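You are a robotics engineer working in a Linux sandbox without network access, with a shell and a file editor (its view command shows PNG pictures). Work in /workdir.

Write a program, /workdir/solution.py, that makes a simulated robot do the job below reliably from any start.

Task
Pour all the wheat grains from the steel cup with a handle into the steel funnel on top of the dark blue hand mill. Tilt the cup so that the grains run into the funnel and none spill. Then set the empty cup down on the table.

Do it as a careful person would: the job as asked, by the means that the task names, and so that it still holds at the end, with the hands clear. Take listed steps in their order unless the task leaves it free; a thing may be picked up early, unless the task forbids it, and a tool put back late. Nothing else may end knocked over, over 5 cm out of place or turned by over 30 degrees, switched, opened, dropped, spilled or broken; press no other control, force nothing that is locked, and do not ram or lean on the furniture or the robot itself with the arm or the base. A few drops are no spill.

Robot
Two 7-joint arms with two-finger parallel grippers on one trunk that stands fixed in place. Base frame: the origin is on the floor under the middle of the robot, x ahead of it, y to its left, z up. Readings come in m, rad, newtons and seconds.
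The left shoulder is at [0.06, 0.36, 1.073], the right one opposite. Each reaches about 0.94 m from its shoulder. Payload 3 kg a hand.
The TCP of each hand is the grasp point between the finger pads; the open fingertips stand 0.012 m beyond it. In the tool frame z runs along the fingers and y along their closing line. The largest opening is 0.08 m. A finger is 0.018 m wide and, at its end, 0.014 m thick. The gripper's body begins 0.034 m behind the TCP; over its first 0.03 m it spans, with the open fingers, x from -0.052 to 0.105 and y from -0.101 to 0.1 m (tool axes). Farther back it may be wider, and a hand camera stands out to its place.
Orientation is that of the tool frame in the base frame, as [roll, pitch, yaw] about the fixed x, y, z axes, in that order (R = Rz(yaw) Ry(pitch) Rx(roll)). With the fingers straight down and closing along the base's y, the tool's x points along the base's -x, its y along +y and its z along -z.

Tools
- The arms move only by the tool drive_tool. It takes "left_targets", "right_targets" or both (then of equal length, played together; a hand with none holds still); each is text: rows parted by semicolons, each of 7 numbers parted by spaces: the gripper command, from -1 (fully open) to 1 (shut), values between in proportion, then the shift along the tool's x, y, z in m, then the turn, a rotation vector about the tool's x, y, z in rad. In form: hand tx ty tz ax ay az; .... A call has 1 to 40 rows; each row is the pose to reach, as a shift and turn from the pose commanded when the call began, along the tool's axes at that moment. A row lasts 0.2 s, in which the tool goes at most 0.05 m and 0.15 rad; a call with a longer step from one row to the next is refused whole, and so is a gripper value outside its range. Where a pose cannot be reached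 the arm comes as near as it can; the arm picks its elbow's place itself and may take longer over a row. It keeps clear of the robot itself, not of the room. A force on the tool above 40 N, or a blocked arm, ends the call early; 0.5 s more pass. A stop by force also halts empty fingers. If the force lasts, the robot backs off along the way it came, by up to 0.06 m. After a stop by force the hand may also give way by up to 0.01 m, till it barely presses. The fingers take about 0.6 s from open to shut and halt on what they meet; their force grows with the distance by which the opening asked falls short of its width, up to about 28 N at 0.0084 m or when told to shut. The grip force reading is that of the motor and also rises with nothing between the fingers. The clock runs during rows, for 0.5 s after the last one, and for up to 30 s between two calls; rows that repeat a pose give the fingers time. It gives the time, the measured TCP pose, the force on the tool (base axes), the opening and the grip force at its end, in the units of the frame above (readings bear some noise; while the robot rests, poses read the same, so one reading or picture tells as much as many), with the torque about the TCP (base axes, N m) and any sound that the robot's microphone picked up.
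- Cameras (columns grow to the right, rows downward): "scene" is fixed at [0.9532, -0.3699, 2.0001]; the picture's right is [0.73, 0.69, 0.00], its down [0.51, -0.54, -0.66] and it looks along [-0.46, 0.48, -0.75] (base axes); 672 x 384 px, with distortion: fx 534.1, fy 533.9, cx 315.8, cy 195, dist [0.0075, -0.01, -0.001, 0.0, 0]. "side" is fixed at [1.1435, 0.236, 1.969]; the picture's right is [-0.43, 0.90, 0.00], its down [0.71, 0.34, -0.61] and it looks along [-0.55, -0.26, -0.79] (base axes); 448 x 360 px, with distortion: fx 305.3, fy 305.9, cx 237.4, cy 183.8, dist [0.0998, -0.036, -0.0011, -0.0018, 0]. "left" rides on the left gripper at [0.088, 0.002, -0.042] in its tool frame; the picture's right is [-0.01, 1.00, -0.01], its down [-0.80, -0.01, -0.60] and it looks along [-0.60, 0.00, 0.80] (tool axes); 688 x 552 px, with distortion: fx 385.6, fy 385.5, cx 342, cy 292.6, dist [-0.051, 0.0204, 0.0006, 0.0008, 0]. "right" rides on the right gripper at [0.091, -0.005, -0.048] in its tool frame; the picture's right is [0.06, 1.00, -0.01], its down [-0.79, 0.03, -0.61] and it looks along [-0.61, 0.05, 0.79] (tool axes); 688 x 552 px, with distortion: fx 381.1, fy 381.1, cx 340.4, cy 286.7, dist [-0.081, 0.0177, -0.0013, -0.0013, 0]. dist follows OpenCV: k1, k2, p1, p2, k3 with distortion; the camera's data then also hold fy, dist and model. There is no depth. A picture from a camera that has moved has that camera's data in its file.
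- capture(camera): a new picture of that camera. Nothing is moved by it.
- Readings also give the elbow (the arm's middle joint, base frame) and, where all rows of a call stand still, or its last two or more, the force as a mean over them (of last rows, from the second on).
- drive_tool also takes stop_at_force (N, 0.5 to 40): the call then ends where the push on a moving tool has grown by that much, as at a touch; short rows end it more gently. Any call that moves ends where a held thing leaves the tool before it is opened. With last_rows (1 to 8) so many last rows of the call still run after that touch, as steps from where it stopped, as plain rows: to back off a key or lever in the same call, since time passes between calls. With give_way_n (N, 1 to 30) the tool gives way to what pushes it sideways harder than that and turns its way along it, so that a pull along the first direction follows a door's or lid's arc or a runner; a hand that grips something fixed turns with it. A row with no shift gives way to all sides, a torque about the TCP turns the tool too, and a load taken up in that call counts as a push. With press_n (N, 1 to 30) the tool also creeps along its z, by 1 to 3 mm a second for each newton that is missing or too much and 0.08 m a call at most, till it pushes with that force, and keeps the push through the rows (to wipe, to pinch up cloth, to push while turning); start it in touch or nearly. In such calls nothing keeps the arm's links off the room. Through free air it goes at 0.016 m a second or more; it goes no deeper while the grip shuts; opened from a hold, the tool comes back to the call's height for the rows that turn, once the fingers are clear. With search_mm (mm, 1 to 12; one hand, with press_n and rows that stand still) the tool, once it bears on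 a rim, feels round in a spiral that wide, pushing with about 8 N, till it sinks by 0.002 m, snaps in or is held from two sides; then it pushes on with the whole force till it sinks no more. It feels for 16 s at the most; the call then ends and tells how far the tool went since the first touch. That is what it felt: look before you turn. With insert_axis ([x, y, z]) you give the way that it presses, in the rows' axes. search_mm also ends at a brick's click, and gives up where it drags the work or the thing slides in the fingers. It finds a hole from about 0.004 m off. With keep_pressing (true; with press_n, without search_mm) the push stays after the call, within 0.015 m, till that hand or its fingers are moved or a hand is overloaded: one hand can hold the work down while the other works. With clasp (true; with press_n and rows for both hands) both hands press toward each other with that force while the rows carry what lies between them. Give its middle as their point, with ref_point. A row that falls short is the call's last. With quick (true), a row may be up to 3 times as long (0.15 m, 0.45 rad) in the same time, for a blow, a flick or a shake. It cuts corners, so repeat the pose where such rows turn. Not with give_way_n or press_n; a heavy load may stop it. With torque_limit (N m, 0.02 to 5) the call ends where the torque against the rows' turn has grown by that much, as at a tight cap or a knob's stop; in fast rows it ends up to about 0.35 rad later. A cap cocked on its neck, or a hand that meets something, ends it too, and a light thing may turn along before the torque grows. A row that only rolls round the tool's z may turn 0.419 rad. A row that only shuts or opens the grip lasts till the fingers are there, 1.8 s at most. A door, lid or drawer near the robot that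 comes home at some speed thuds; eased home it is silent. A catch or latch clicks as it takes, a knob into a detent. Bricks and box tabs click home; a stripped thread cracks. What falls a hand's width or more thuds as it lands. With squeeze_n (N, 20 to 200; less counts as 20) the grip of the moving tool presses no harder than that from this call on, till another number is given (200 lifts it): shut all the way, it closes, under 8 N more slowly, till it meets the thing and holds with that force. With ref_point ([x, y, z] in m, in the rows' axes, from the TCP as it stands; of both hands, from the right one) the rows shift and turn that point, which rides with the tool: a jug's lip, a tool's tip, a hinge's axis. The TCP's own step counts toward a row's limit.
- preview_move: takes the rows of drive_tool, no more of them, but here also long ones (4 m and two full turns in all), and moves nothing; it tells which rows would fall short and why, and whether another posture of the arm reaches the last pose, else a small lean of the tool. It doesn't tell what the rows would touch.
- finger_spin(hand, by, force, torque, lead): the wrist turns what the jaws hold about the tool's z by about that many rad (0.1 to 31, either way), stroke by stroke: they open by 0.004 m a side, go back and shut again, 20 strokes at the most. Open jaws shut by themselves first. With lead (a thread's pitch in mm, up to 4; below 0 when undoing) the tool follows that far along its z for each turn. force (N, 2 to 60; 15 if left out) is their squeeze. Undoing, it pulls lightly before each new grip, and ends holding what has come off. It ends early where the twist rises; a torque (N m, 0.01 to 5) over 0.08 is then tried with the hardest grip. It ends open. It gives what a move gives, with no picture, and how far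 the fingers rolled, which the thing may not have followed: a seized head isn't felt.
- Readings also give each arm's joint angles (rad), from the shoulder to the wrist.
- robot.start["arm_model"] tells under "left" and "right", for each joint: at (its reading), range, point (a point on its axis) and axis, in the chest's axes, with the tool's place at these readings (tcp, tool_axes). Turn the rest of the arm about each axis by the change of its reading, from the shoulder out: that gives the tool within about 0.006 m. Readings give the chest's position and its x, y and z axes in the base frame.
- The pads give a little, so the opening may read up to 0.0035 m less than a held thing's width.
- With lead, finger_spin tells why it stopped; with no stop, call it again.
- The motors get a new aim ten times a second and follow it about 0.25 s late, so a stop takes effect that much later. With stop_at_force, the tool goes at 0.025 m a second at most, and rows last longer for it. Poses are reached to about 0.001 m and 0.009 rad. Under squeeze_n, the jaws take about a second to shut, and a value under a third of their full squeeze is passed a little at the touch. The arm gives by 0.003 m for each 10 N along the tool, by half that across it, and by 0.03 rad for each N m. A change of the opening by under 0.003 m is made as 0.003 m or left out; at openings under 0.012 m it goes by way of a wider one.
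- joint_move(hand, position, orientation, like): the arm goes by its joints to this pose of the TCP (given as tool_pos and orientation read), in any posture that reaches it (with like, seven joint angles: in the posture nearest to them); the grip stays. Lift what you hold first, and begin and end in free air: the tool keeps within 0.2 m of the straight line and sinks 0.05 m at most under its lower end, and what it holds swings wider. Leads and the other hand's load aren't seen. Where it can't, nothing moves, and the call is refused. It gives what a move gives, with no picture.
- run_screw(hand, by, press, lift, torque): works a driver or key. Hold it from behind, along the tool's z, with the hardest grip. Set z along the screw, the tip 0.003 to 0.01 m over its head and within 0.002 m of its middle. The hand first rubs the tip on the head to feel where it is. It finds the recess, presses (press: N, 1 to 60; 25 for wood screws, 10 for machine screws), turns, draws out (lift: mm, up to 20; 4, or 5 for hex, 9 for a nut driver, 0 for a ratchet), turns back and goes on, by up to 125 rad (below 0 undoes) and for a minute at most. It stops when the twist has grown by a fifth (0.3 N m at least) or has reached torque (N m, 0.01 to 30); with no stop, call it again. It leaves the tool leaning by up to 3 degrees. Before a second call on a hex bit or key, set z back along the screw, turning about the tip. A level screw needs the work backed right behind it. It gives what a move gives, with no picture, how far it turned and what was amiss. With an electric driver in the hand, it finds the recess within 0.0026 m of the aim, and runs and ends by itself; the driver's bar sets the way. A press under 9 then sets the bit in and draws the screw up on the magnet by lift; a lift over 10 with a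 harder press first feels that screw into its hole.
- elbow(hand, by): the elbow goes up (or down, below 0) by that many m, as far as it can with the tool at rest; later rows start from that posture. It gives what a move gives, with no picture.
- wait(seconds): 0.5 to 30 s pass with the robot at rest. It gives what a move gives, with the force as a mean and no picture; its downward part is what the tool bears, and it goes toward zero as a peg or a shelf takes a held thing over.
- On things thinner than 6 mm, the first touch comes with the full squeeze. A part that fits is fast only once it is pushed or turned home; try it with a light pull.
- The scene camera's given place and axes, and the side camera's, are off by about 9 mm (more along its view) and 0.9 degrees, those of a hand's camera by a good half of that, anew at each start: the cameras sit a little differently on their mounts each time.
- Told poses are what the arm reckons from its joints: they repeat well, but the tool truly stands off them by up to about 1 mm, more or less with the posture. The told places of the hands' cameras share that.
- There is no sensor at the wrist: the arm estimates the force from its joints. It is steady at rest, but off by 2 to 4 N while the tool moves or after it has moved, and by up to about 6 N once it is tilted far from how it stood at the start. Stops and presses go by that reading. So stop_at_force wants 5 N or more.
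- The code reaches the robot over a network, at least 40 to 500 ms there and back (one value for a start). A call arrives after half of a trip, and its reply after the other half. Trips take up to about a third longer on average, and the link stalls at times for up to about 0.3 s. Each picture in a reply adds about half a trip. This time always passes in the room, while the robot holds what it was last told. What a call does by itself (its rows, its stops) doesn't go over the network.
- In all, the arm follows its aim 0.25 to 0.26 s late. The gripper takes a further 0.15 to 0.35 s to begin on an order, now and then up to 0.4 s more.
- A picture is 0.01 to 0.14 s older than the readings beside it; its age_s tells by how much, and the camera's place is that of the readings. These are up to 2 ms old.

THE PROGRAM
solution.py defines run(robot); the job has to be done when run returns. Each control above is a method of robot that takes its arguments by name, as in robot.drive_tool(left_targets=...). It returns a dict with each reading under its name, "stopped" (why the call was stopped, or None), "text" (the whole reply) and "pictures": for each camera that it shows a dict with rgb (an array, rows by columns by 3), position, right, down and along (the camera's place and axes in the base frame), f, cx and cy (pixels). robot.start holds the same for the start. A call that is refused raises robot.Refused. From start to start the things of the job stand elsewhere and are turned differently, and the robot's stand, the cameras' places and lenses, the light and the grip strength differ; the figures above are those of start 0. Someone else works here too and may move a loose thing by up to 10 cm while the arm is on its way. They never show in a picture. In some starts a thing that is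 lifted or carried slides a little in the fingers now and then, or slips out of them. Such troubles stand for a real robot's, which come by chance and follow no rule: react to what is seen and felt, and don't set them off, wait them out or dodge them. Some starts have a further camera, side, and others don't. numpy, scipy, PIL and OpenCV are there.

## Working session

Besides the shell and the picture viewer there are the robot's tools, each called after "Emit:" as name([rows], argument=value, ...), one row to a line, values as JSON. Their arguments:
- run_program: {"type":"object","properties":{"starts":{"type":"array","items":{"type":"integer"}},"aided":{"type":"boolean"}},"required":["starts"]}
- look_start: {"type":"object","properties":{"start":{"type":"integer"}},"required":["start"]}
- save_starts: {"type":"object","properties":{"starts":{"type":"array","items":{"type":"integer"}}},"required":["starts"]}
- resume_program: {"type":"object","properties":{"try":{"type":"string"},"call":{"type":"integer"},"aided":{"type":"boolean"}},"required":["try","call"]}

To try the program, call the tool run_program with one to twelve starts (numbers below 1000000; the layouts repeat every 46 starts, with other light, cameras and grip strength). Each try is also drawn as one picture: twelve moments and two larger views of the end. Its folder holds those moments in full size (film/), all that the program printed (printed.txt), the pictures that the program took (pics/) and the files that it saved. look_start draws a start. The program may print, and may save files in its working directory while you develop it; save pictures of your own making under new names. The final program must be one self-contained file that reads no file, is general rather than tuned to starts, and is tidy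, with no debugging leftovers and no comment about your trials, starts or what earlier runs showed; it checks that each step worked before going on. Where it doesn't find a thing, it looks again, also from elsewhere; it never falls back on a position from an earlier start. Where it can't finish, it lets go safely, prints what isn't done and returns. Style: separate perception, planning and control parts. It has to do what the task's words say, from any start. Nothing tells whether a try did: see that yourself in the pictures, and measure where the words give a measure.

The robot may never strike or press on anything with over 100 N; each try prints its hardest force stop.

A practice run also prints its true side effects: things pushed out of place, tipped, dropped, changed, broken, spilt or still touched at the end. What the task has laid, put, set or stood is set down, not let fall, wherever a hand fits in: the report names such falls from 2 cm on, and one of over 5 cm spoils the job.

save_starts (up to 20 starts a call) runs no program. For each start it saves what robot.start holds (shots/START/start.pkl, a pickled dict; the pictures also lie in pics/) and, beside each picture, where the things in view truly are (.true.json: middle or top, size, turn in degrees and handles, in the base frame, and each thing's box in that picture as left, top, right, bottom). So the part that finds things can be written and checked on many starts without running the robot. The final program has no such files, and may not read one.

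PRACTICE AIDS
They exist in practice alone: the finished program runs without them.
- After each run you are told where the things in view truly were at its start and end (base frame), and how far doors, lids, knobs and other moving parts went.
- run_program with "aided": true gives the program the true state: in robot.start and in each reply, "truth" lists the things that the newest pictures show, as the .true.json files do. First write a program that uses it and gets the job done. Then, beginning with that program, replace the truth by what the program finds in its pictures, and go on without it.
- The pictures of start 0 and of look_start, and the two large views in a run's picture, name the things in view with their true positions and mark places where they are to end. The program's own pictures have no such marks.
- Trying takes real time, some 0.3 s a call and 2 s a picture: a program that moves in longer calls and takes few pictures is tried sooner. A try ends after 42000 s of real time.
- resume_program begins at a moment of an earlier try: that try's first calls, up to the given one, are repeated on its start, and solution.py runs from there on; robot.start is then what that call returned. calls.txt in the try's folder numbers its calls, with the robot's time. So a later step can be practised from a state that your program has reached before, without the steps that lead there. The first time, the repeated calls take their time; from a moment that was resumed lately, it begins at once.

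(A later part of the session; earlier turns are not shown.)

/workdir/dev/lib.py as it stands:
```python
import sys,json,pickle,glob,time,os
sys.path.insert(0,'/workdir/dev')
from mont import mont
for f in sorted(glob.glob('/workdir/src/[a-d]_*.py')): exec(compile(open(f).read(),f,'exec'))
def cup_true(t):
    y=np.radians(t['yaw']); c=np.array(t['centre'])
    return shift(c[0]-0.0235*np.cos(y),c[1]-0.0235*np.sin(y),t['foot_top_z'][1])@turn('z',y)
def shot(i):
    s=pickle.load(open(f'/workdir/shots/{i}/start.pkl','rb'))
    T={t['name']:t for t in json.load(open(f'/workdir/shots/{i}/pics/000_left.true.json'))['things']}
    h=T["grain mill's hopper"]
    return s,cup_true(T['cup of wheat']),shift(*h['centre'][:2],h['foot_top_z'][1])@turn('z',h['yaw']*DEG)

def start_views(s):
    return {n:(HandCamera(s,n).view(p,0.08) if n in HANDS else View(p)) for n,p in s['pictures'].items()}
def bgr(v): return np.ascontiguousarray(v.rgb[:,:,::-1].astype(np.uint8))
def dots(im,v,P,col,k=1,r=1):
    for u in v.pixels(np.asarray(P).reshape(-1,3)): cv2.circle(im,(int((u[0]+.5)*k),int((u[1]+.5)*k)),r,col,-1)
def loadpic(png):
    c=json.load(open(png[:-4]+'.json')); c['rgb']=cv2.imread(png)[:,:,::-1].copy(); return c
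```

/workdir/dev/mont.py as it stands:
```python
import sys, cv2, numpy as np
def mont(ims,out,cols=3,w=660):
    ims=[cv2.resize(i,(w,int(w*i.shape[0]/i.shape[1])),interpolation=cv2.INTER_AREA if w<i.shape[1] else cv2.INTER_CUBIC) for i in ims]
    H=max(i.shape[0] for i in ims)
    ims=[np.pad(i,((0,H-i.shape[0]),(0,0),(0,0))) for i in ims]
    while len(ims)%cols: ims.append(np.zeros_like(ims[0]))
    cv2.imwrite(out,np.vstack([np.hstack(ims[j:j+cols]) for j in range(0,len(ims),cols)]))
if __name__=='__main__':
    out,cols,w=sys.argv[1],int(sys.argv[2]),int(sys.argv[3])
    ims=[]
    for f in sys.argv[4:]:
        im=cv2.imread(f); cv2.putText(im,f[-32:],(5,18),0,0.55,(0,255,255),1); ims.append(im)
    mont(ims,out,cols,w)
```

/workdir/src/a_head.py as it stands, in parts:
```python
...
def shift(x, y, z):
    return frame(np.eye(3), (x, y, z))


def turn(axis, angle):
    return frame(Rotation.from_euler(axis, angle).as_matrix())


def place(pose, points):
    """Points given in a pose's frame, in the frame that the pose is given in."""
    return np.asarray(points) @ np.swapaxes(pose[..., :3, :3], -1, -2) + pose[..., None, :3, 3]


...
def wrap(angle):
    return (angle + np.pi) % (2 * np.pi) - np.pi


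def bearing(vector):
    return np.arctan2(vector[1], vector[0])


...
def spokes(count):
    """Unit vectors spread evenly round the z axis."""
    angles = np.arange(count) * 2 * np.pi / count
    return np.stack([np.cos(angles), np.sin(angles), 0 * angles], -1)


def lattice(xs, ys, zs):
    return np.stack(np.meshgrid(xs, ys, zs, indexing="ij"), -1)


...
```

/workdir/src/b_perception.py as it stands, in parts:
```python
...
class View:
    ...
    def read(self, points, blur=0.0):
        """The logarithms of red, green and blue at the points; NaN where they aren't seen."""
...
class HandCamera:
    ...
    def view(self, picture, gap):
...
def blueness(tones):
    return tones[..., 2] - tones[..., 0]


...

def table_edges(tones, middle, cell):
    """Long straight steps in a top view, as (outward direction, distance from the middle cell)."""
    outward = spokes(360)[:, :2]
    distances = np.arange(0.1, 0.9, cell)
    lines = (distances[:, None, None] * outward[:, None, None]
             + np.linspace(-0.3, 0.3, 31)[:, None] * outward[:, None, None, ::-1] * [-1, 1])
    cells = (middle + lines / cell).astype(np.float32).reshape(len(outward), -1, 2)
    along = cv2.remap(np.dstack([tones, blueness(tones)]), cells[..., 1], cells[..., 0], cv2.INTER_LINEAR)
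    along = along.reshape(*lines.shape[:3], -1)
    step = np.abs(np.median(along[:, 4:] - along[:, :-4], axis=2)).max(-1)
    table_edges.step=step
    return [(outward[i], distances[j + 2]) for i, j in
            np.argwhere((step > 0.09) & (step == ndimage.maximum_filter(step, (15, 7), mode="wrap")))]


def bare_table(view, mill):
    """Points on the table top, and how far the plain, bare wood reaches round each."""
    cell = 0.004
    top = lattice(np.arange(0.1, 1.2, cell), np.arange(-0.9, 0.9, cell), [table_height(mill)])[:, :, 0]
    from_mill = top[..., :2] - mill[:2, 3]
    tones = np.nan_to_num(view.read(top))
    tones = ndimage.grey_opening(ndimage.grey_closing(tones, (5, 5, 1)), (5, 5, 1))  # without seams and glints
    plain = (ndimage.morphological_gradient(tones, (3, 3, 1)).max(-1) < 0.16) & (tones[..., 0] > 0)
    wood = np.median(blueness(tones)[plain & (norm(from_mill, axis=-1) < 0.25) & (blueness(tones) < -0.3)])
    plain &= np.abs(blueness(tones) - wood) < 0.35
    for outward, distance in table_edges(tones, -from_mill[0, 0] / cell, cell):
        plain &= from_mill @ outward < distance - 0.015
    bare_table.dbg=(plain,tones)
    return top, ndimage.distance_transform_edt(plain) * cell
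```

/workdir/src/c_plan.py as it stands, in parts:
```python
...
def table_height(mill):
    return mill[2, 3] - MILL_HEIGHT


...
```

View /workdir/viz/m.png

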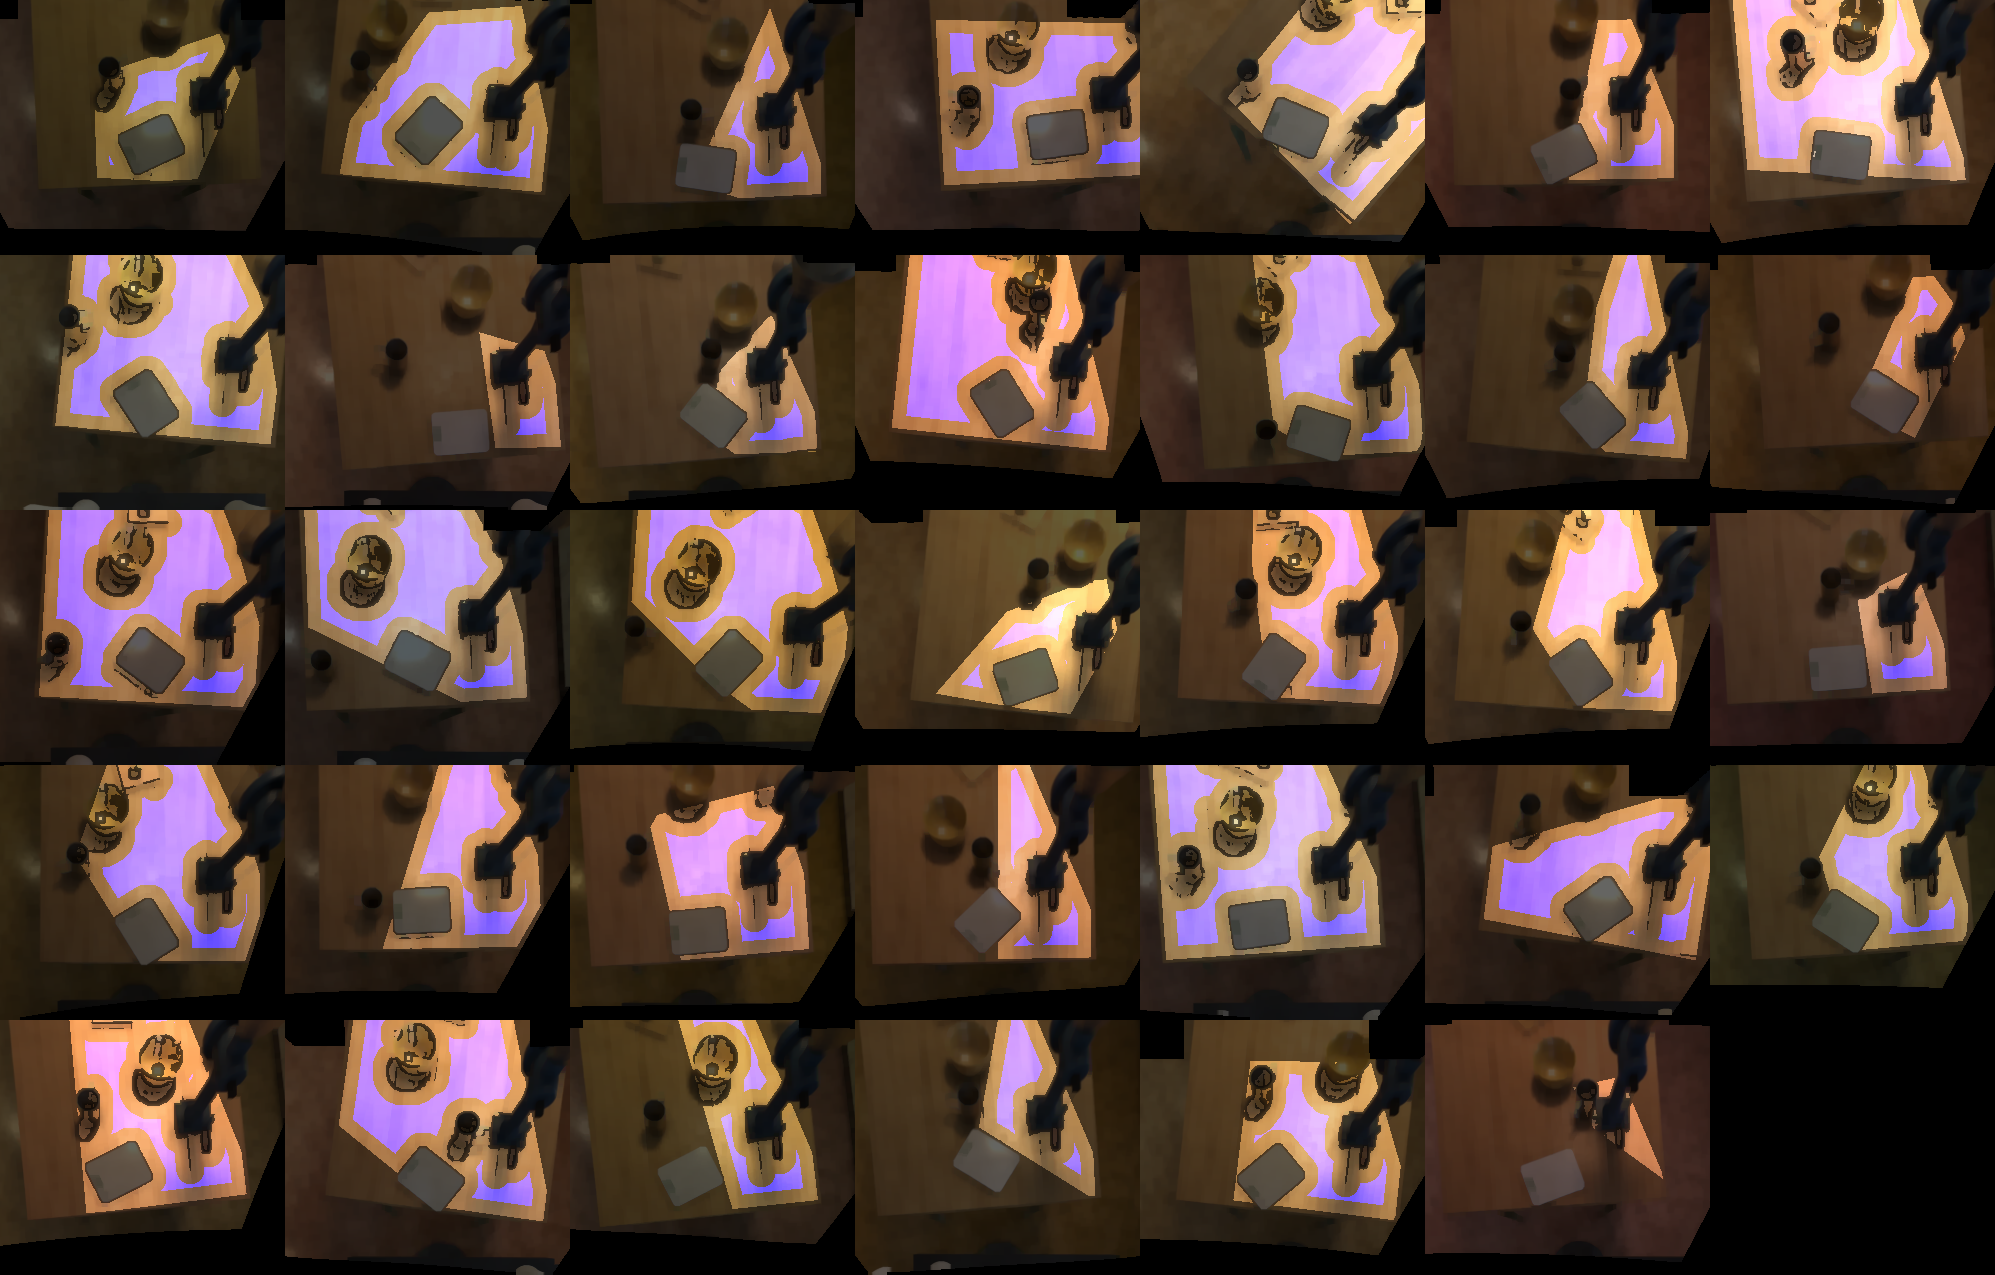

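```bash
cd /workdir && python3 - <<'E'
p='/workdir/src/b_perception.py'
s=open(p).read()
s=s[:s.index('def table_edges')]+'''def table_edges(tones, middle, cell):
    """Long unbroken steps in a top view, as (outward direction, distance from the middle cell)."""
    outward = spokes(360)[:, :2]
    distances = np.arange(0.1, 0.9, cell)
    lines = (distances[:, None, None] * outward[:, None, None]
             + np.arange(-0.6, 0.6, 0.02)[:, None] * outward[:, None, None, ::-1] * [-1, 1])
    cells = (middle + lines / cell).astype(np.float32).reshape(len(outward), -1, 2)
    merit = 0
    for tone in (*np.moveaxis(tones, -1, 0), blueness(tones)):
        along = cv2.remap(tone, cells[..., 1], cells[..., 0], cv2.INTER_LINEAR, borderValue=np.nan)
        along = along.reshape(lines.shape[:3])
        step = np.tanh(np.nan_to_num(along[:, 3:] - along[:, :-3]) / 0.1)
        merit = np.maximum(merit, np.abs(ndimage.uniform_filter1d(step, 21, mode="constant")).max(-1))
    table_edges.step=merit
    return [(outward[i], distances[j]) for i, j in
            np.argwhere((merit > 0.75) & (merit == ndimage.maximum_filter(merit, (15, 15), mode="wrap")))]


def bare_table(view, mill):
    """Points on the table top, and how far the plain, bare wood reaches round each."""
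    cell = 0.004
    top = lattice(np.arange(0.1, 1.3, cell), np.arange(-0.9, 0.9, cell), [table_height(mill)])[:, :, 0]
    from_mill = top[..., :2] - mill[:2, 3]
    raw = view.read(top)
    tones = ndimage.grey_opening(ndimage.grey_closing(np.nan_to_num(raw), (5, 5, 1)), (5, 5, 1))  # no seams
    plain = ndimage.morphological_gradient(tones, (3, 3, 1)).max(-1) < 0.16
    tones[np.isnan(raw)] = np.nan
    wood = np.median(blueness(tones)[plain & (norm(from_mill, axis=-1) < 0.25) & (blueness(tones) < -0.3)])
    plain &= np.abs(blueness(tones) - wood) < 0.35
    for outward, distance in table_edges(tones, -from_mill[0, 0] / cell, cell):
        plain &= from_mill @ outward < distance - 0.01
    bare_table.dbg=(plain,np.nan_to_num(tones))
    return top, ndimage.distance_transform_edt(plain) * cell


'''
open(p,'w').write(s)
E
cat > dev/t_coarse.py <<'E'
from lib import *
ims=[]
for i in range(34):
    s,cup,mill=shot(i); t=time.time(); V=start_views(s)
    P,M=bare_table(V[sys.argv[1]],mill); plain,tones=bare_table.dbg
    st=table_edges.step; ij=np.argwhere((st==ndimage.maximum_filter(st,(15,15),mode='wrap'))&(st>0.6))
    print(i,' '.join('%d/%.2f:%.2f'%(wrap(a*DEG-bearing(mill[:3,0]))/DEG,0.1+b*0.004,st[a,b]) for a,b in ij),'%.1f'%(time.time()-t))
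    im=(np.exp(tones)-10).clip(0,255)[:,:,::-1]; im[~plain]*=0.4; im[M>0.055,0]=255
    ims.append(im.clip(0,255).astype(np.uint8)[::-1,::-1][45:,55:340])
mont(ims,'viz/m.png',7,ims[0].shape[1])
E
python3 dev/t_coarse.py left
```

```text
0 36/0.23:0.62 83/0.10:0.64 89/0.47:0.70 90/0.69:1.00 90/0.35:0.69 103/0.18:0.60 -180/0.35:1.00 -157/0.16:0.75 -90/0.10:0.61 -89/0.18:0.98 -89/0.34:1.00 -63/0.16:0.76 1.0
1 40/0.16:0.66 54/0.22:0.71 55/0.44:0.68 57/0.53:0.71 62/0.48:0.70 75/0.61:0.78 85/0.50:0.62 86/0.42:0.75 88/0.59:0.77 89/0.54:0.64 90/0.30:0.62 90/0.68:1.00 90/0.18:0.69 98/0.41:0.67 103/0.48:0.64 107/0.67:0.64 145/0.38:0.64 -180/0.35:1.00 -173/0.53:1.00 -116/0.13:0.75 -92/0.13:0.65 -90/0.21:1.00 -90/0.40:1.00 -87/0.26:0.63 -67/0.19:0.78 4/0.38:0.64 0.8
2 0/0.40:0.62 33/0.10:0.81 47/0.22:0.61 54/0.21:0.62 72/0.18:0.62 73/0.33:0.65 85/0.38:0.77 90/0.48:0.70 90/0.70:1.00 91/0.44:0.68 168/0.36:0.78 170/0.18:0.60 -180/0.35:1.00 -108/0.11:0.80 -90/0.19:1.00 -90/0.40:1.00 -88/0.40:1.00 -88/0.40:1.00 -70/0.12:0.64 0.8
3 40/0.14:0.83 67/0.36:0.63 83/0.53:0.61 90/0.11:0.62 90/0.70:1.00 90/0.33:0.63 90/0.50:0.60 90/0.57:0.63 107/0.74:0.62 115/0.71:0.62 -180/0.36:1.00 -176/0.22:0.61 -163/0.33:0.64 -125/0.12:0.63 -89/0.28:1.00 -88/0.18:1.00 -65/0.21:0.79 0.9
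4 90/0.48:0.62 90/0.70:0.69 91/0.19:0.66 165/0.49:0.65 178/0.34:0.95 -163/0.36:0.65 -162/0.21:0.86 -139/0.42:0.89 -90/0.19:1.00 -81/0.10:0.68 -67/0.15:0.68 -65/0.26:0.69 -55/0.23:0.62 0.8
5 63/0.17:0.61 76/0.19:0.81 76/0.34:0.60 90/0.47:0.67 90/0.43:0.70 90/0.69:0.98 94/0.26:0.75 -180/0.34:0.98 -155/0.18:0.73 -90/0.19:1.00 -90/0.42:1.00 -75/0.12:0.76 1.0
6 -2/0.52:0.60 15/0.26:0.66 67/0.23:0.67 76/0.18:0.72 81/0.51:0.60 84/0.10:0.61 90/0.70:1.00 93/0.48:0.77 96/0.42:0.71 162/0.36:0.68 -180/0.35:1.00 -113/0.11:0.80 -90/0.10:0.60 -90/0.19:1.00 -90/0.37:1.00 -68/0.15:0.71 0.8
7 6/0.42:0.61 29/0.27:0.66 36/0.22:0.64 45/0.15:0.65 78/0.36:0.61 78/0.63:0.64 90/0.69:0.93 90/0.47:0.73 99/0.62:0.63 129/0.48:0.65 178/0.36:0.99 -175/0.54:1.00 -115/0.13:0.76 -103/0.20:0.77 -90/0.20:1.00 -90/0.37:1.00 -90/0.36:1.00 -62/0.20:0.82 0.8
8 0/0.36:0.66 62/0.17:0.62 63/0.32:0.66 81/0.16:0.63 90/0.10:0.71 90/0.22:0.68 90/0.47:0.71 90/0.69:0.99 94/0.42:0.72 96/0.34:0.61 173/0.48:0.97 -180/0.15:0.65 -180/0.35:1.00 -180/0.44:0.67 -160/0.26:0.68 -118/0.15:0.69 -90/0.35:1.00 -90/0.10:0.64 -90/0.20:0.93 -90/0.35:1.00 -68/0.18:0.76 0.9
9 2/0.33:0.62 29/0.10:0.80 42/0.13:0.85 53/0.14:0.83 68/0.24:0.95 73/0.18:0.81 90/0.47:0.65 90/0.69:0.92 91/0.43:0.63 137/0.19:0.71 140/0.36:0.69 176/0.47:0.75 179/0.35:1.00 -109/0.10:0.72 -90/0.45:1.00 -90/0.20:1.00 -76/0.20:0.80 -75/0.10:0.63 0.8
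10 45/0.15:0.68 65/0.10:0.77 76/0.32:0.63 85/0.12:0.86 90/0.17:0.79 90/0.47:0.68 90/0.68:0.98 91/0.42:0.67 112/0.13:0.70 130/0.39:0.68 -180/0.35:1.00 -140/0.10:0.67 -102/0.10:0.73 -90/0.20:1.00 -90/0.43:0.88 -74/0.20:0.69 -71/0.10:0.66 1.0
11 -2/0.49:0.63 40/0.14:0.70 76/0.40:0.64 85/0.10:0.64 90/0.31:0.62 90/0.69:1.00 93/0.42:0.63 153/0.40:0.69 158/0.22:0.61 162/0.38:0.66 -180/0.35:0.99 -121/0.12:0.71 -104/0.14:0.72 -93/0.31:0.93 -90/0.19:0.81 -72/0.31:0.65 -71/0.17:0.76 -6/0.40:0.68 0.9
12 53/0.13:0.62 76/0.28:0.84 78/0.42:0.63 81/0.34:0.64 89/0.24:0.80 90/0.46:0.70 90/0.19:0.68 90/0.68:0.97 94/0.30:0.65 99/0.37:0.71 108/0.16:0.68 113/0.25:0.61 137/0.19:0.64 137/0.36:0.63 -178/0.34:1.00 -135/0.11:0.64 -110/0.11:0.78 -94/0.37:0.68 -90/0.20:1.00 -72/0.12:0.66 0/0.40:0.64 0.9
13 33/0.23:0.63 83/0.11:0.61 90/0.46:0.66 90/0.68:1.00 99/0.34:0.62 149/0.35:0.72 150/0.17:0.65 150/0.55:0.70 176/0.54:0.84 -180/0.35:1.00 -160/0.34:0.63 -149/0.24:0.61 -117/0.11:0.83 -90/0.36:1.00 -89/0.20:1.00 -65/0.18:0.71 0.9
14 13/0.48:0.62 31/0.22:0.82 36/0.16:0.80 38/0.10:0.77 49/0.10:0.77 63/0.35:0.67 81/0.76:0.62 83/0.38:0.71 85/0.10:0.60 90/0.70:1.00 97/0.24:0.75 107/0.74:0.67 140/0.20:0.63 142/0.37:0.67 150/0.35:0.66 -180/0.35:1.00 -175/0.50:0.92 -121/0.16:0.64 -116/0.10:0.68 -100/0.26:0.85 -85/0.18:0.94 -69/0.22:0.82 -55/0.23:0.73 -3/0.50:0.61 0.9
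15 24/0.14:0.76 72/0.38:0.72 89/0.69:1.00 93/0.32:0.63 116/0.66:0.77 147/0.36:0.68 149/0.18:0.61 176/0.54:1.00 179/0.36:1.00 -178/0.50:0.73 -119/0.14:0.78 -90/0.34:1.00 -90/0.19:1.00 -90/0.34:1.00 -70/0.19:0.80 1.0
16 8/0.51:0.74 13/0.30:0.73 31/0.17:0.83 54/0.22:0.62 73/0.39:0.69 83/0.76:0.66 90/0.69:1.00 106/0.68:0.70 117/0.63:0.72 139/0.41:0.69 168/0.46:0.64 -180/0.34:1.00 -176/0.44:0.99 -118/0.12:0.64 -103/0.21:0.74 -90/0.20:0.79 -72/0.38:0.60 -71/0.20:0.69 0.9
17 6/0.20:0.65 6/0.27:0.66 20/0.26:0.63 27/0.10:0.70 31/0.20:0.74 55/0.31:0.73 75/0.22:0.75 83/0.12:0.63 90/0.46:0.63 90/0.42:0.67 90/0.68:1.00 91/0.18:0.74 113/0.41:0.62 -180/0.35:1.00 -157/0.18:0.83 -112/0.10:0.76 -94/0.40:0.73 -90/0.20:1.00 -74/0.11:0.74 -29/0.19:0.63 -19/0.39:0.70 -13/0.24:0.62 1.0
18 31/0.21:0.68 40/0.15:0.71 55/0.22:0.69 55/0.40:0.64 89/0.47:0.77 89/0.69:1.00 94/0.42:0.65 98/0.30:0.60 179/0.36:1.00 -115/0.14:0.68 -103/0.12:0.66 -103/0.20:0.61 -93/0.22:0.66 -89/0.32:0.60 -83/0.26:0.62 -68/0.16:0.75 0/0.48:0.80 0.9
19 42/0.14:0.61 73/0.54:0.67 76/0.39:0.66 84/0.48:0.69 90/0.68:1.00 96/0.31:0.67 96/0.41:0.79 99/0.46:0.66 127/0.36:0.81 179/0.36:1.00 -139/0.14:0.63 -117/0.12:0.75 -90/0.20:0.82 -68/0.16:0.70 0.9
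20 31/0.10:0.67 54/0.14:0.69 57/0.28:0.79 65/0.24:0.70 81/0.10:0.63 90/0.48:0.62 90/0.29:0.62 90/0.44:0.66 93/0.71:0.83 120/0.10:0.63 -180/0.35:1.00 -176/0.13:0.65 -171/0.28:0.72 -110/0.12:0.73 -90/0.18:1.00 -89/0.38:1.00 -72/0.12:0.69 -8/0.12:0.68 1.0
21 15/0.42:0.67 29/0.32:0.61 35/0.17:0.74 49/0.38:0.70 72/0.56:0.78 77/0.40:0.70 89/0.69:1.00 102/0.72:0.61 103/0.27:0.83 116/0.67:0.62 119/0.42:0.70 124/0.26:0.64 178/0.51:0.63 -180/0.35:1.00 -142/0.12:0.65 -114/0.17:0.74 -105/0.21:0.70 -96/0.23:0.70 -94/0.13:0.61 -90/0.19:0.70 -63/0.19:0.81 0.9
22 89/0.51:0.63 90/0.69:1.00 96/0.21:0.62 96/0.42:0.65 -180/0.10:0.73 -180/0.35:1.00 -178/0.27:0.65 -118/0.13:0.76 -107/0.20:0.67 -94/0.30:0.73 -91/0.33:0.72 -87/0.19:0.83 -78/0.32:0.70 -65/0.20:0.86 1.0
23 6/0.48:0.62 76/0.24:0.62 88/0.45:0.78 90/0.69:1.00 95/0.18:0.62 103/0.41:0.61 112/0.72:0.62 -180/0.36:1.00 -180/0.50:0.70 -173/0.29:0.78 -120/0.12:0.75 -90/0.18:1.00 -90/0.34:1.00 -90/0.35:1.00 -89/0.35:1.00 -86/0.10:0.66 -68/0.16:0.72 0.8
24 35/0.47:0.64 47/0.14:0.73 62/0.10:0.73 86/0.21:0.82 86/0.33:0.75 90/0.47:0.79 90/0.70:1.00 112/0.20:0.72 135/0.18:0.68 138/0.40:0.60 150/0.16:0.71 -180/0.35:1.00 -105/0.10:0.85 -90/0.19:1.00 -90/0.42:1.00 -70/0.11:0.68 -6/0.10:0.65 1.0
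25 0/0.36:0.69 36/0.27:0.67 40/0.15:0.66 63/0.32:0.66 73/0.32:0.68 82/0.53:0.63 86/0.48:0.63 90/0.70:1.00 94/0.42:0.66 108/0.68:0.60 176/0.55:0.97 -180/0.35:1.00 -168/0.24:0.68 -117/0.12:0.75 -90/0.19:1.00 -90/0.36:1.00 -89/0.36:1.00 -68/0.16:0.74 -6/0.41:0.66 0.8
26 31/0.29:0.69 66/0.32:0.64 80/0.43:0.64 83/0.53:0.61 89/0.23:0.71 90/0.69:1.00 93/0.38:0.75 140/0.41:0.62 -180/0.34:0.99 -171/0.53:0.93 -149/0.30:0.63 -142/0.10:0.65 -114/0.10:0.85 -90/0.20:1.00 -90/0.40:1.00 -85/0.24:0.64 -63/0.19:0.69 0.8
27 58/0.10:0.71 80/0.39:0.62 89/0.26:0.63 89/0.47:0.70 90/0.69:1.00 93/0.42:0.69 101/0.39:0.72 142/0.45:0.67 147/0.27:0.60 -180/0.36:1.00 -109/0.14:0.66 -103/0.19:0.75 -91/0.20:0.91 -90/0.33:0.99 -89/0.13:0.63 -65/0.17:0.74 0.9
28 2/0.37:0.67 42/0.17:0.71 78/0.39:0.64 90/0.47:0.71 90/0.70:1.00 120/0.10:0.64 -180/0.35:1.00 -155/0.13:0.69 -113/0.12:0.76 -91/0.33:0.95 -90/0.19:1.00 -68/0.15:0.70 -6/0.14:0.61 0.8
29 90/0.68:0.85 90/0.18:0.63 91/0.46:0.65 148/0.43:0.62 -180/0.36:1.00 -173/0.52:0.97 -166/0.45:0.68 -105/0.10:0.72 -89/0.20:1.00 -88/0.44:1.00 -73/0.10:0.66 0.9
30 2/0.48:0.61 29/0.19:0.62 80/0.40:0.65 84/0.11:0.63 90/0.47:0.81 90/0.70:1.00 97/0.41:0.65 -180/0.35:1.00 -162/0.16:0.66 -117/0.13:0.73 -90/0.19:0.93 -90/0.35:1.00 -88/0.35:1.00 -82/0.11:0.73 -70/0.14:0.70 -65/0.30:0.64 0.8
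31 -4/0.54:0.67 54/0.14:0.69 70/0.32:0.62 72/0.27:0.83 88/0.28:0.71 90/0.47:0.69 90/0.70:1.00 91/0.19:0.73 91/0.43:0.66 91/0.36:0.64 99/0.32:0.65 142/0.36:0.72 144/0.18:0.79 175/0.55:1.00 -180/0.34:1.00 -176/0.48:0.79 -108/0.10:0.76 -91/0.20:1.00 -91/0.42:1.00 -91/0.42:1.00 -90/0.42:1.00 -90/0.41:1.00 -90/0.42:1.00 -76/0.12:0.65 0.8
32 11/0.16:0.60 33/0.16:0.61 45/0.16:0.66 72/0.22:0.66 81/0.13:0.73 90/0.46:0.75 90/0.68:0.99 95/0.34:0.61 -178/0.34:0.99 -114/0.10:0.60 -94/0.38:0.75 -90/0.20:1.00 0.9
33 -2/0.12:0.71 9/0.14:0.71 65/0.10:0.72 71/0.18:0.71 90/0.14:0.61 90/0.47:0.69 90/0.69:0.98 90/0.43:0.66 137/0.12:0.74 144/0.10:0.75 165/0.52:0.69 171/0.56:0.81 178/0.36:0.93 -167/0.26:0.85 -102/0.10:0.82 -90/0.19:1.00 -90/0.44:1.00 -71/0.10:0.69 -16/0.48:0.62 -10/0.10:0.69 0.7
```

View /workdir/viz/m.png

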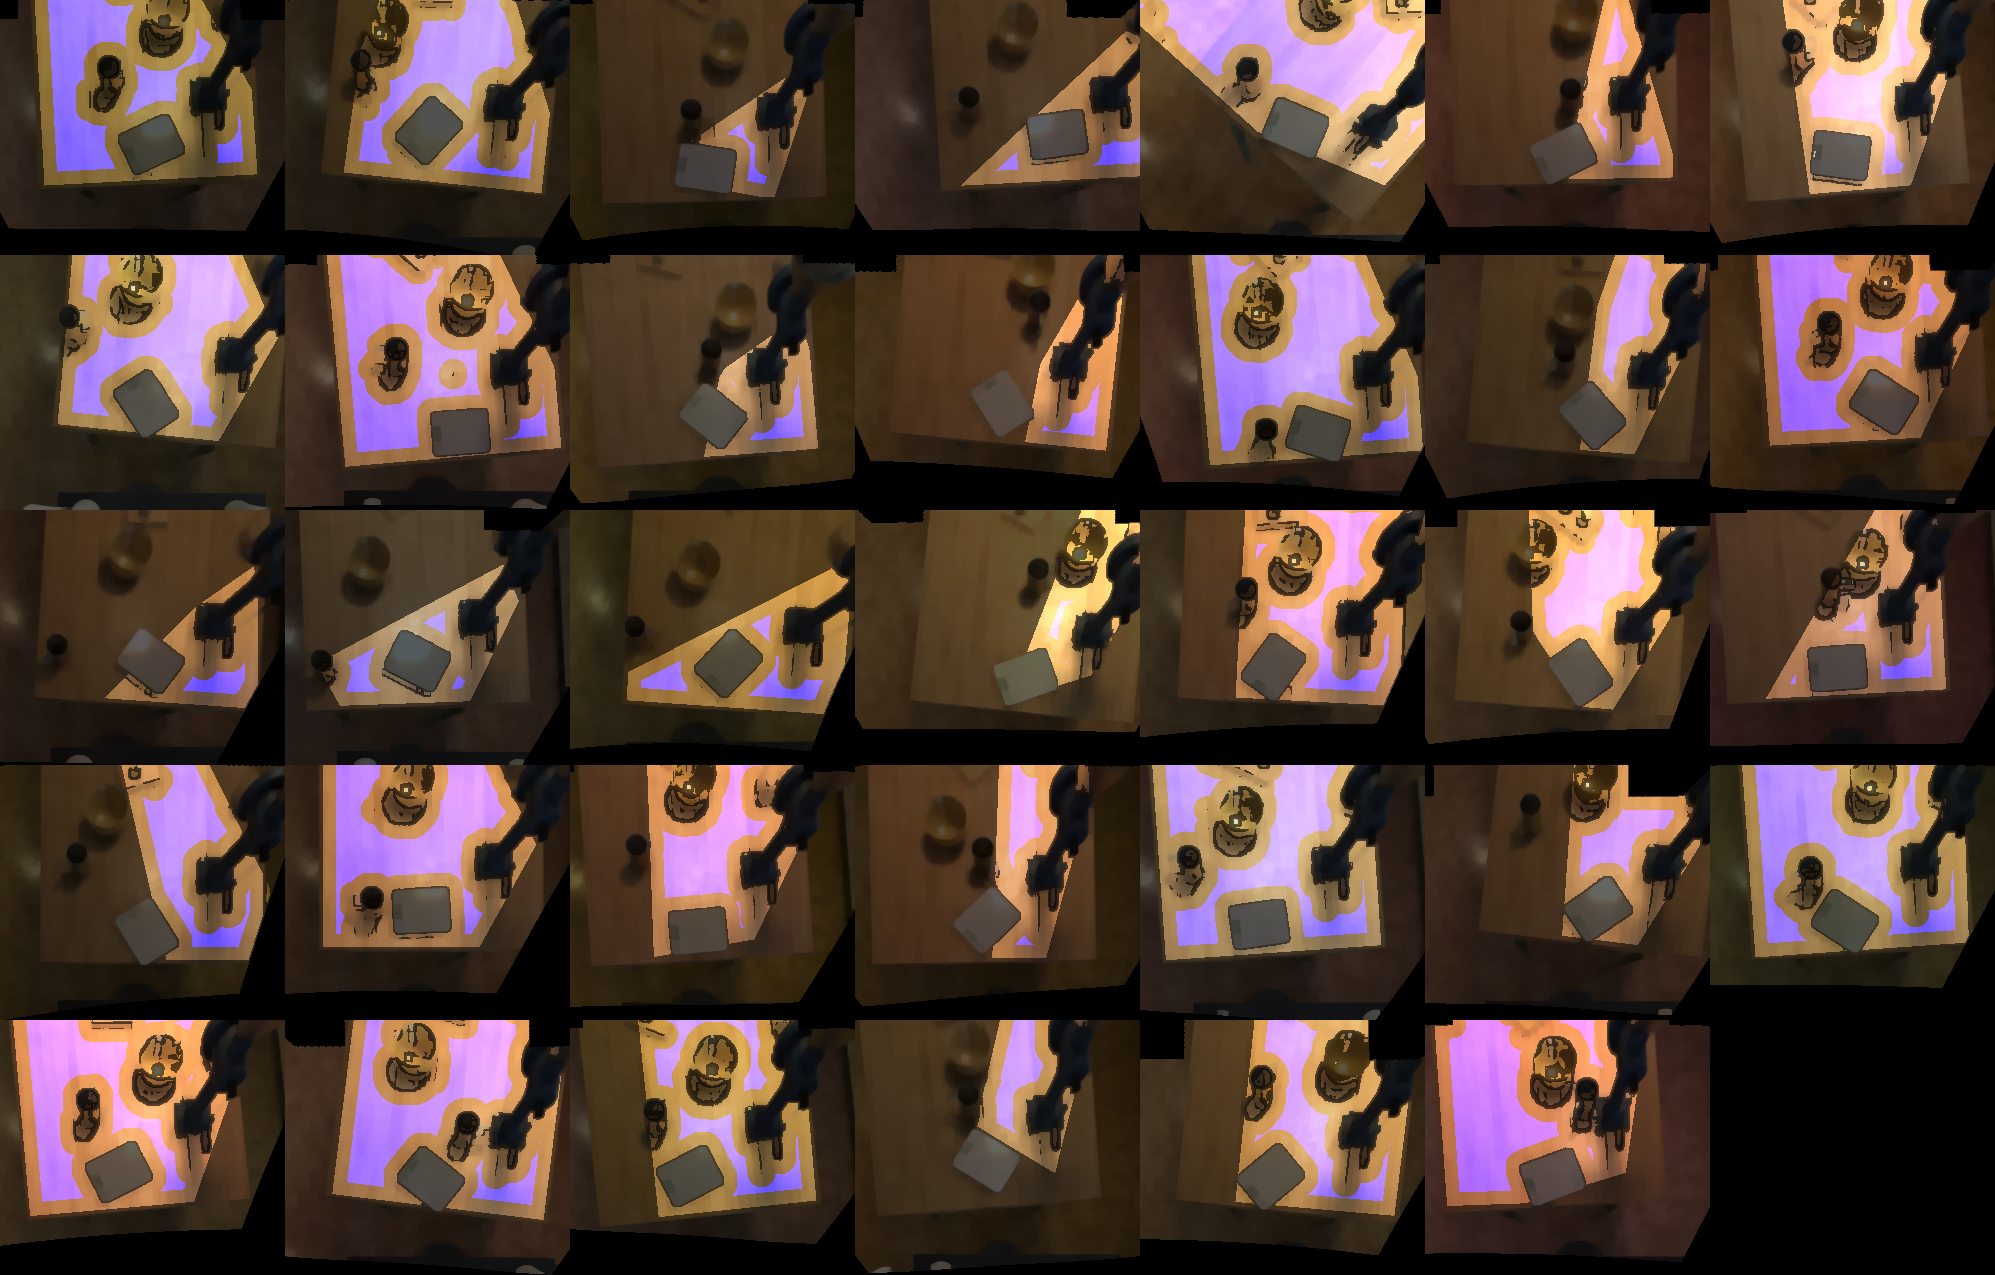

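```bash
cd /workdir && python3 - <<'E'
p='/workdir/src/b_perception.py'
s=open(p).read()
s=s[:s.index('def table_edges')]+'''def table_edges(view, mill):
    """Long straight steps in the table's plane, square to the mill, as (outward direction, distance)."""
    foot = mill @ shift(0, 0, -MILL_HEIGHT)
    distances = np.arange(0.1, 0.9, 0.004)
    lines = lattice(distances, np.arange(-0.8, 0.8, 0.02), [0])[:, :, 0]
    edges = []
    table_edges.dbg={}
    for quarter, skew in product(range(4), range(-6, 7)):
        axes = foot @ turn("z", (90 * quarter + skew) * DEG)
        tones = ndimage.grey_closing(view.read(place(axes, lines)), (5, 1, 1))  # closes the seams
        step = np.tanh(np.nan_to_num(tones[4:] - tones[:-4]) / 0.2)
        merit = np.abs(ndimage.uniform_filter1d(step, 31, 1, mode="constant")).max((1, 2))
        if merit.max() > 0.62:
            edges.append((axes[:2, 0], distances[np.argmax(merit > 0.62)]))
        for d,m in zip(distances,merit):
            k=(quarter,round(d*20)/20)
            if m>0.5: table_edges.dbg[k]=max(m,table_edges.dbg.get(k,0))
    return edges


def bare_table(view, mill):
    """Points on the table top, and how far the plain, bare wood reaches round each."""
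    cell = 0.004
    top = lattice(np.arange(0.2, 1.1, cell), np.arange(-0.8, 0.8, cell), [table_height(mill)])[:, :, 0]
    from_mill = top[..., :2] - mill[:2, 3]
    tones = ndimage.grey_closing(np.nan_to_num(view.read(top)), (5, 5, 1))
    tones = ndimage.grey_opening(tones, (5, 5, 1))
    plain = ndimage.morphological_gradient(tones, (3, 3, 1)).max(-1) < 0.16
    for outward, distance in table_edges(view, mill):
        plain &= from_mill @ outward < distance
    wood = np.median(blueness(tones)[plain & (norm(from_mill, axis=-1) < 0.4)])
    plain &= np.abs(blueness(tones) - wood) < 0.35
    bare_table.dbg=(plain,np.nan_to_num(tones))
    return top, ndimage.distance_transform_edt(plain) * cell


'''
open(p,'w').write(s)
E
cat > dev/t_coarse.py <<'E'
from lib import *
ims=[]
for i in range(34):
    s,cup,mill=shot(i); t=time.time(); V=start_views(s)
    P,M=bare_table(V[sys.argv[1]],mill); plain,tones=bare_table.dbg
    D=table_edges.dbg; g=lambda q,a,b:max([m for (k,d),m in D.items() if k==q and a<=d<=b],default=0)
    print(i,'true %.2f %.2f %.2f false %.2f %.2f %.2f'%(g(1,.65,.7),g(2,.35,.35),g(3,.15,.2),g(0,0,1),g(1,0,.6),g(2,0,.25)),end=' | ' if i%2==0 else '\n')
    im=(np.exp(tones)-10).clip(0,255)[:,:,::-1]; im[~plain]*=0.4; im[M>0.055,0]=255
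    ims.append(im.clip(0,255).astype(np.uint8)[::-1,::-1][:,45:330])
mont(ims,'viz/m.png',7,ims[0].shape[1])
E
python3 dev/t_coarse.py left
```

```text
0 true 0.98 0.98 0.68 false 0.00 0.54 0.00 | 1 true 1.00 0.99 0.75 false 0.00 0.54 0.00
2 true 1.00 0.99 1.00 false 0.00 0.00 0.00 | 3 true 0.99 0.97 0.80 false 0.00 0.00 0.00
4 true 0.94 0.83 1.00 false 0.00 0.00 0.00 | 5 true 0.95 0.94 0.85 false 0.00 0.53 0.00
6 true 1.00 0.99 0.79 false 0.00 0.00 0.00 | 7 true 0.98 0.96 0.80 false 0.00 0.51 0.00
8 true 0.94 0.87 0.64 false 0.00 0.53 0.00 | 9 true 0.64 0.98 0.96 false 0.00 0.00 0.00
10 true 0.98 0.99 0.99 false 0.00 0.63 0.00 | 11 true 0.97 0.93 0.62 false 0.00 0.00 0.00
12 true 0.94 0.98 0.92 false 0.00 0.54 0.00 | 13 true 0.97 0.93 0.78 false 0.00 0.57 0.00
14 true 1.00 0.97 0.75 false 0.00 0.60 0.00 | 15 true 1.00 0.98 0.83 false 0.00 0.00 0.00
16 true 0.99 0.92 0.76 false 0.00 0.00 0.00 | 17 true 0.98 0.99 0.90 false 0.00 0.56 0.00
18 true 0.99 0.99 0.60 false 0.51 0.56 0.00 | 19 true 0.98 0.97 0.66 false 0.00 0.50 0.00
20 true 0.73 0.99 0.80 false 0.00 0.00 0.00 | 21 true 0.99 0.96 0.00 false 0.00 0.00 0.00
22 true 0.99 0.97 0.55 false 0.00 0.00 0.00 | 23 true 0.98 0.99 0.70 false 0.00 0.00 0.00
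24 true 1.00 1.00 1.00 false 0.00 0.58 0.00 | 25 true 0.99 0.99 0.71 false 0.00 0.00 0.00
26 true 0.99 0.91 0.76 false 0.00 0.52 0.00 | 27 true 0.99 0.97 0.66 false 0.00 0.00 0.00
28 true 0.99 0.99 0.73 false 0.00 0.00 0.00 | 29 true 0.92 0.96 0.95 false 0.00 0.00 0.00
30 true 0.64 0.98 0.65 false 0.00 0.61 0.00 | 31 true 0.98 0.99 1.00 false 0.00 0.51 0.00
32 true 0.97 0.97 0.87 false 0.00 0.50 0.00 | 33 true 0.84 0.88 0.89 false 0.00 0.51 0.00
```

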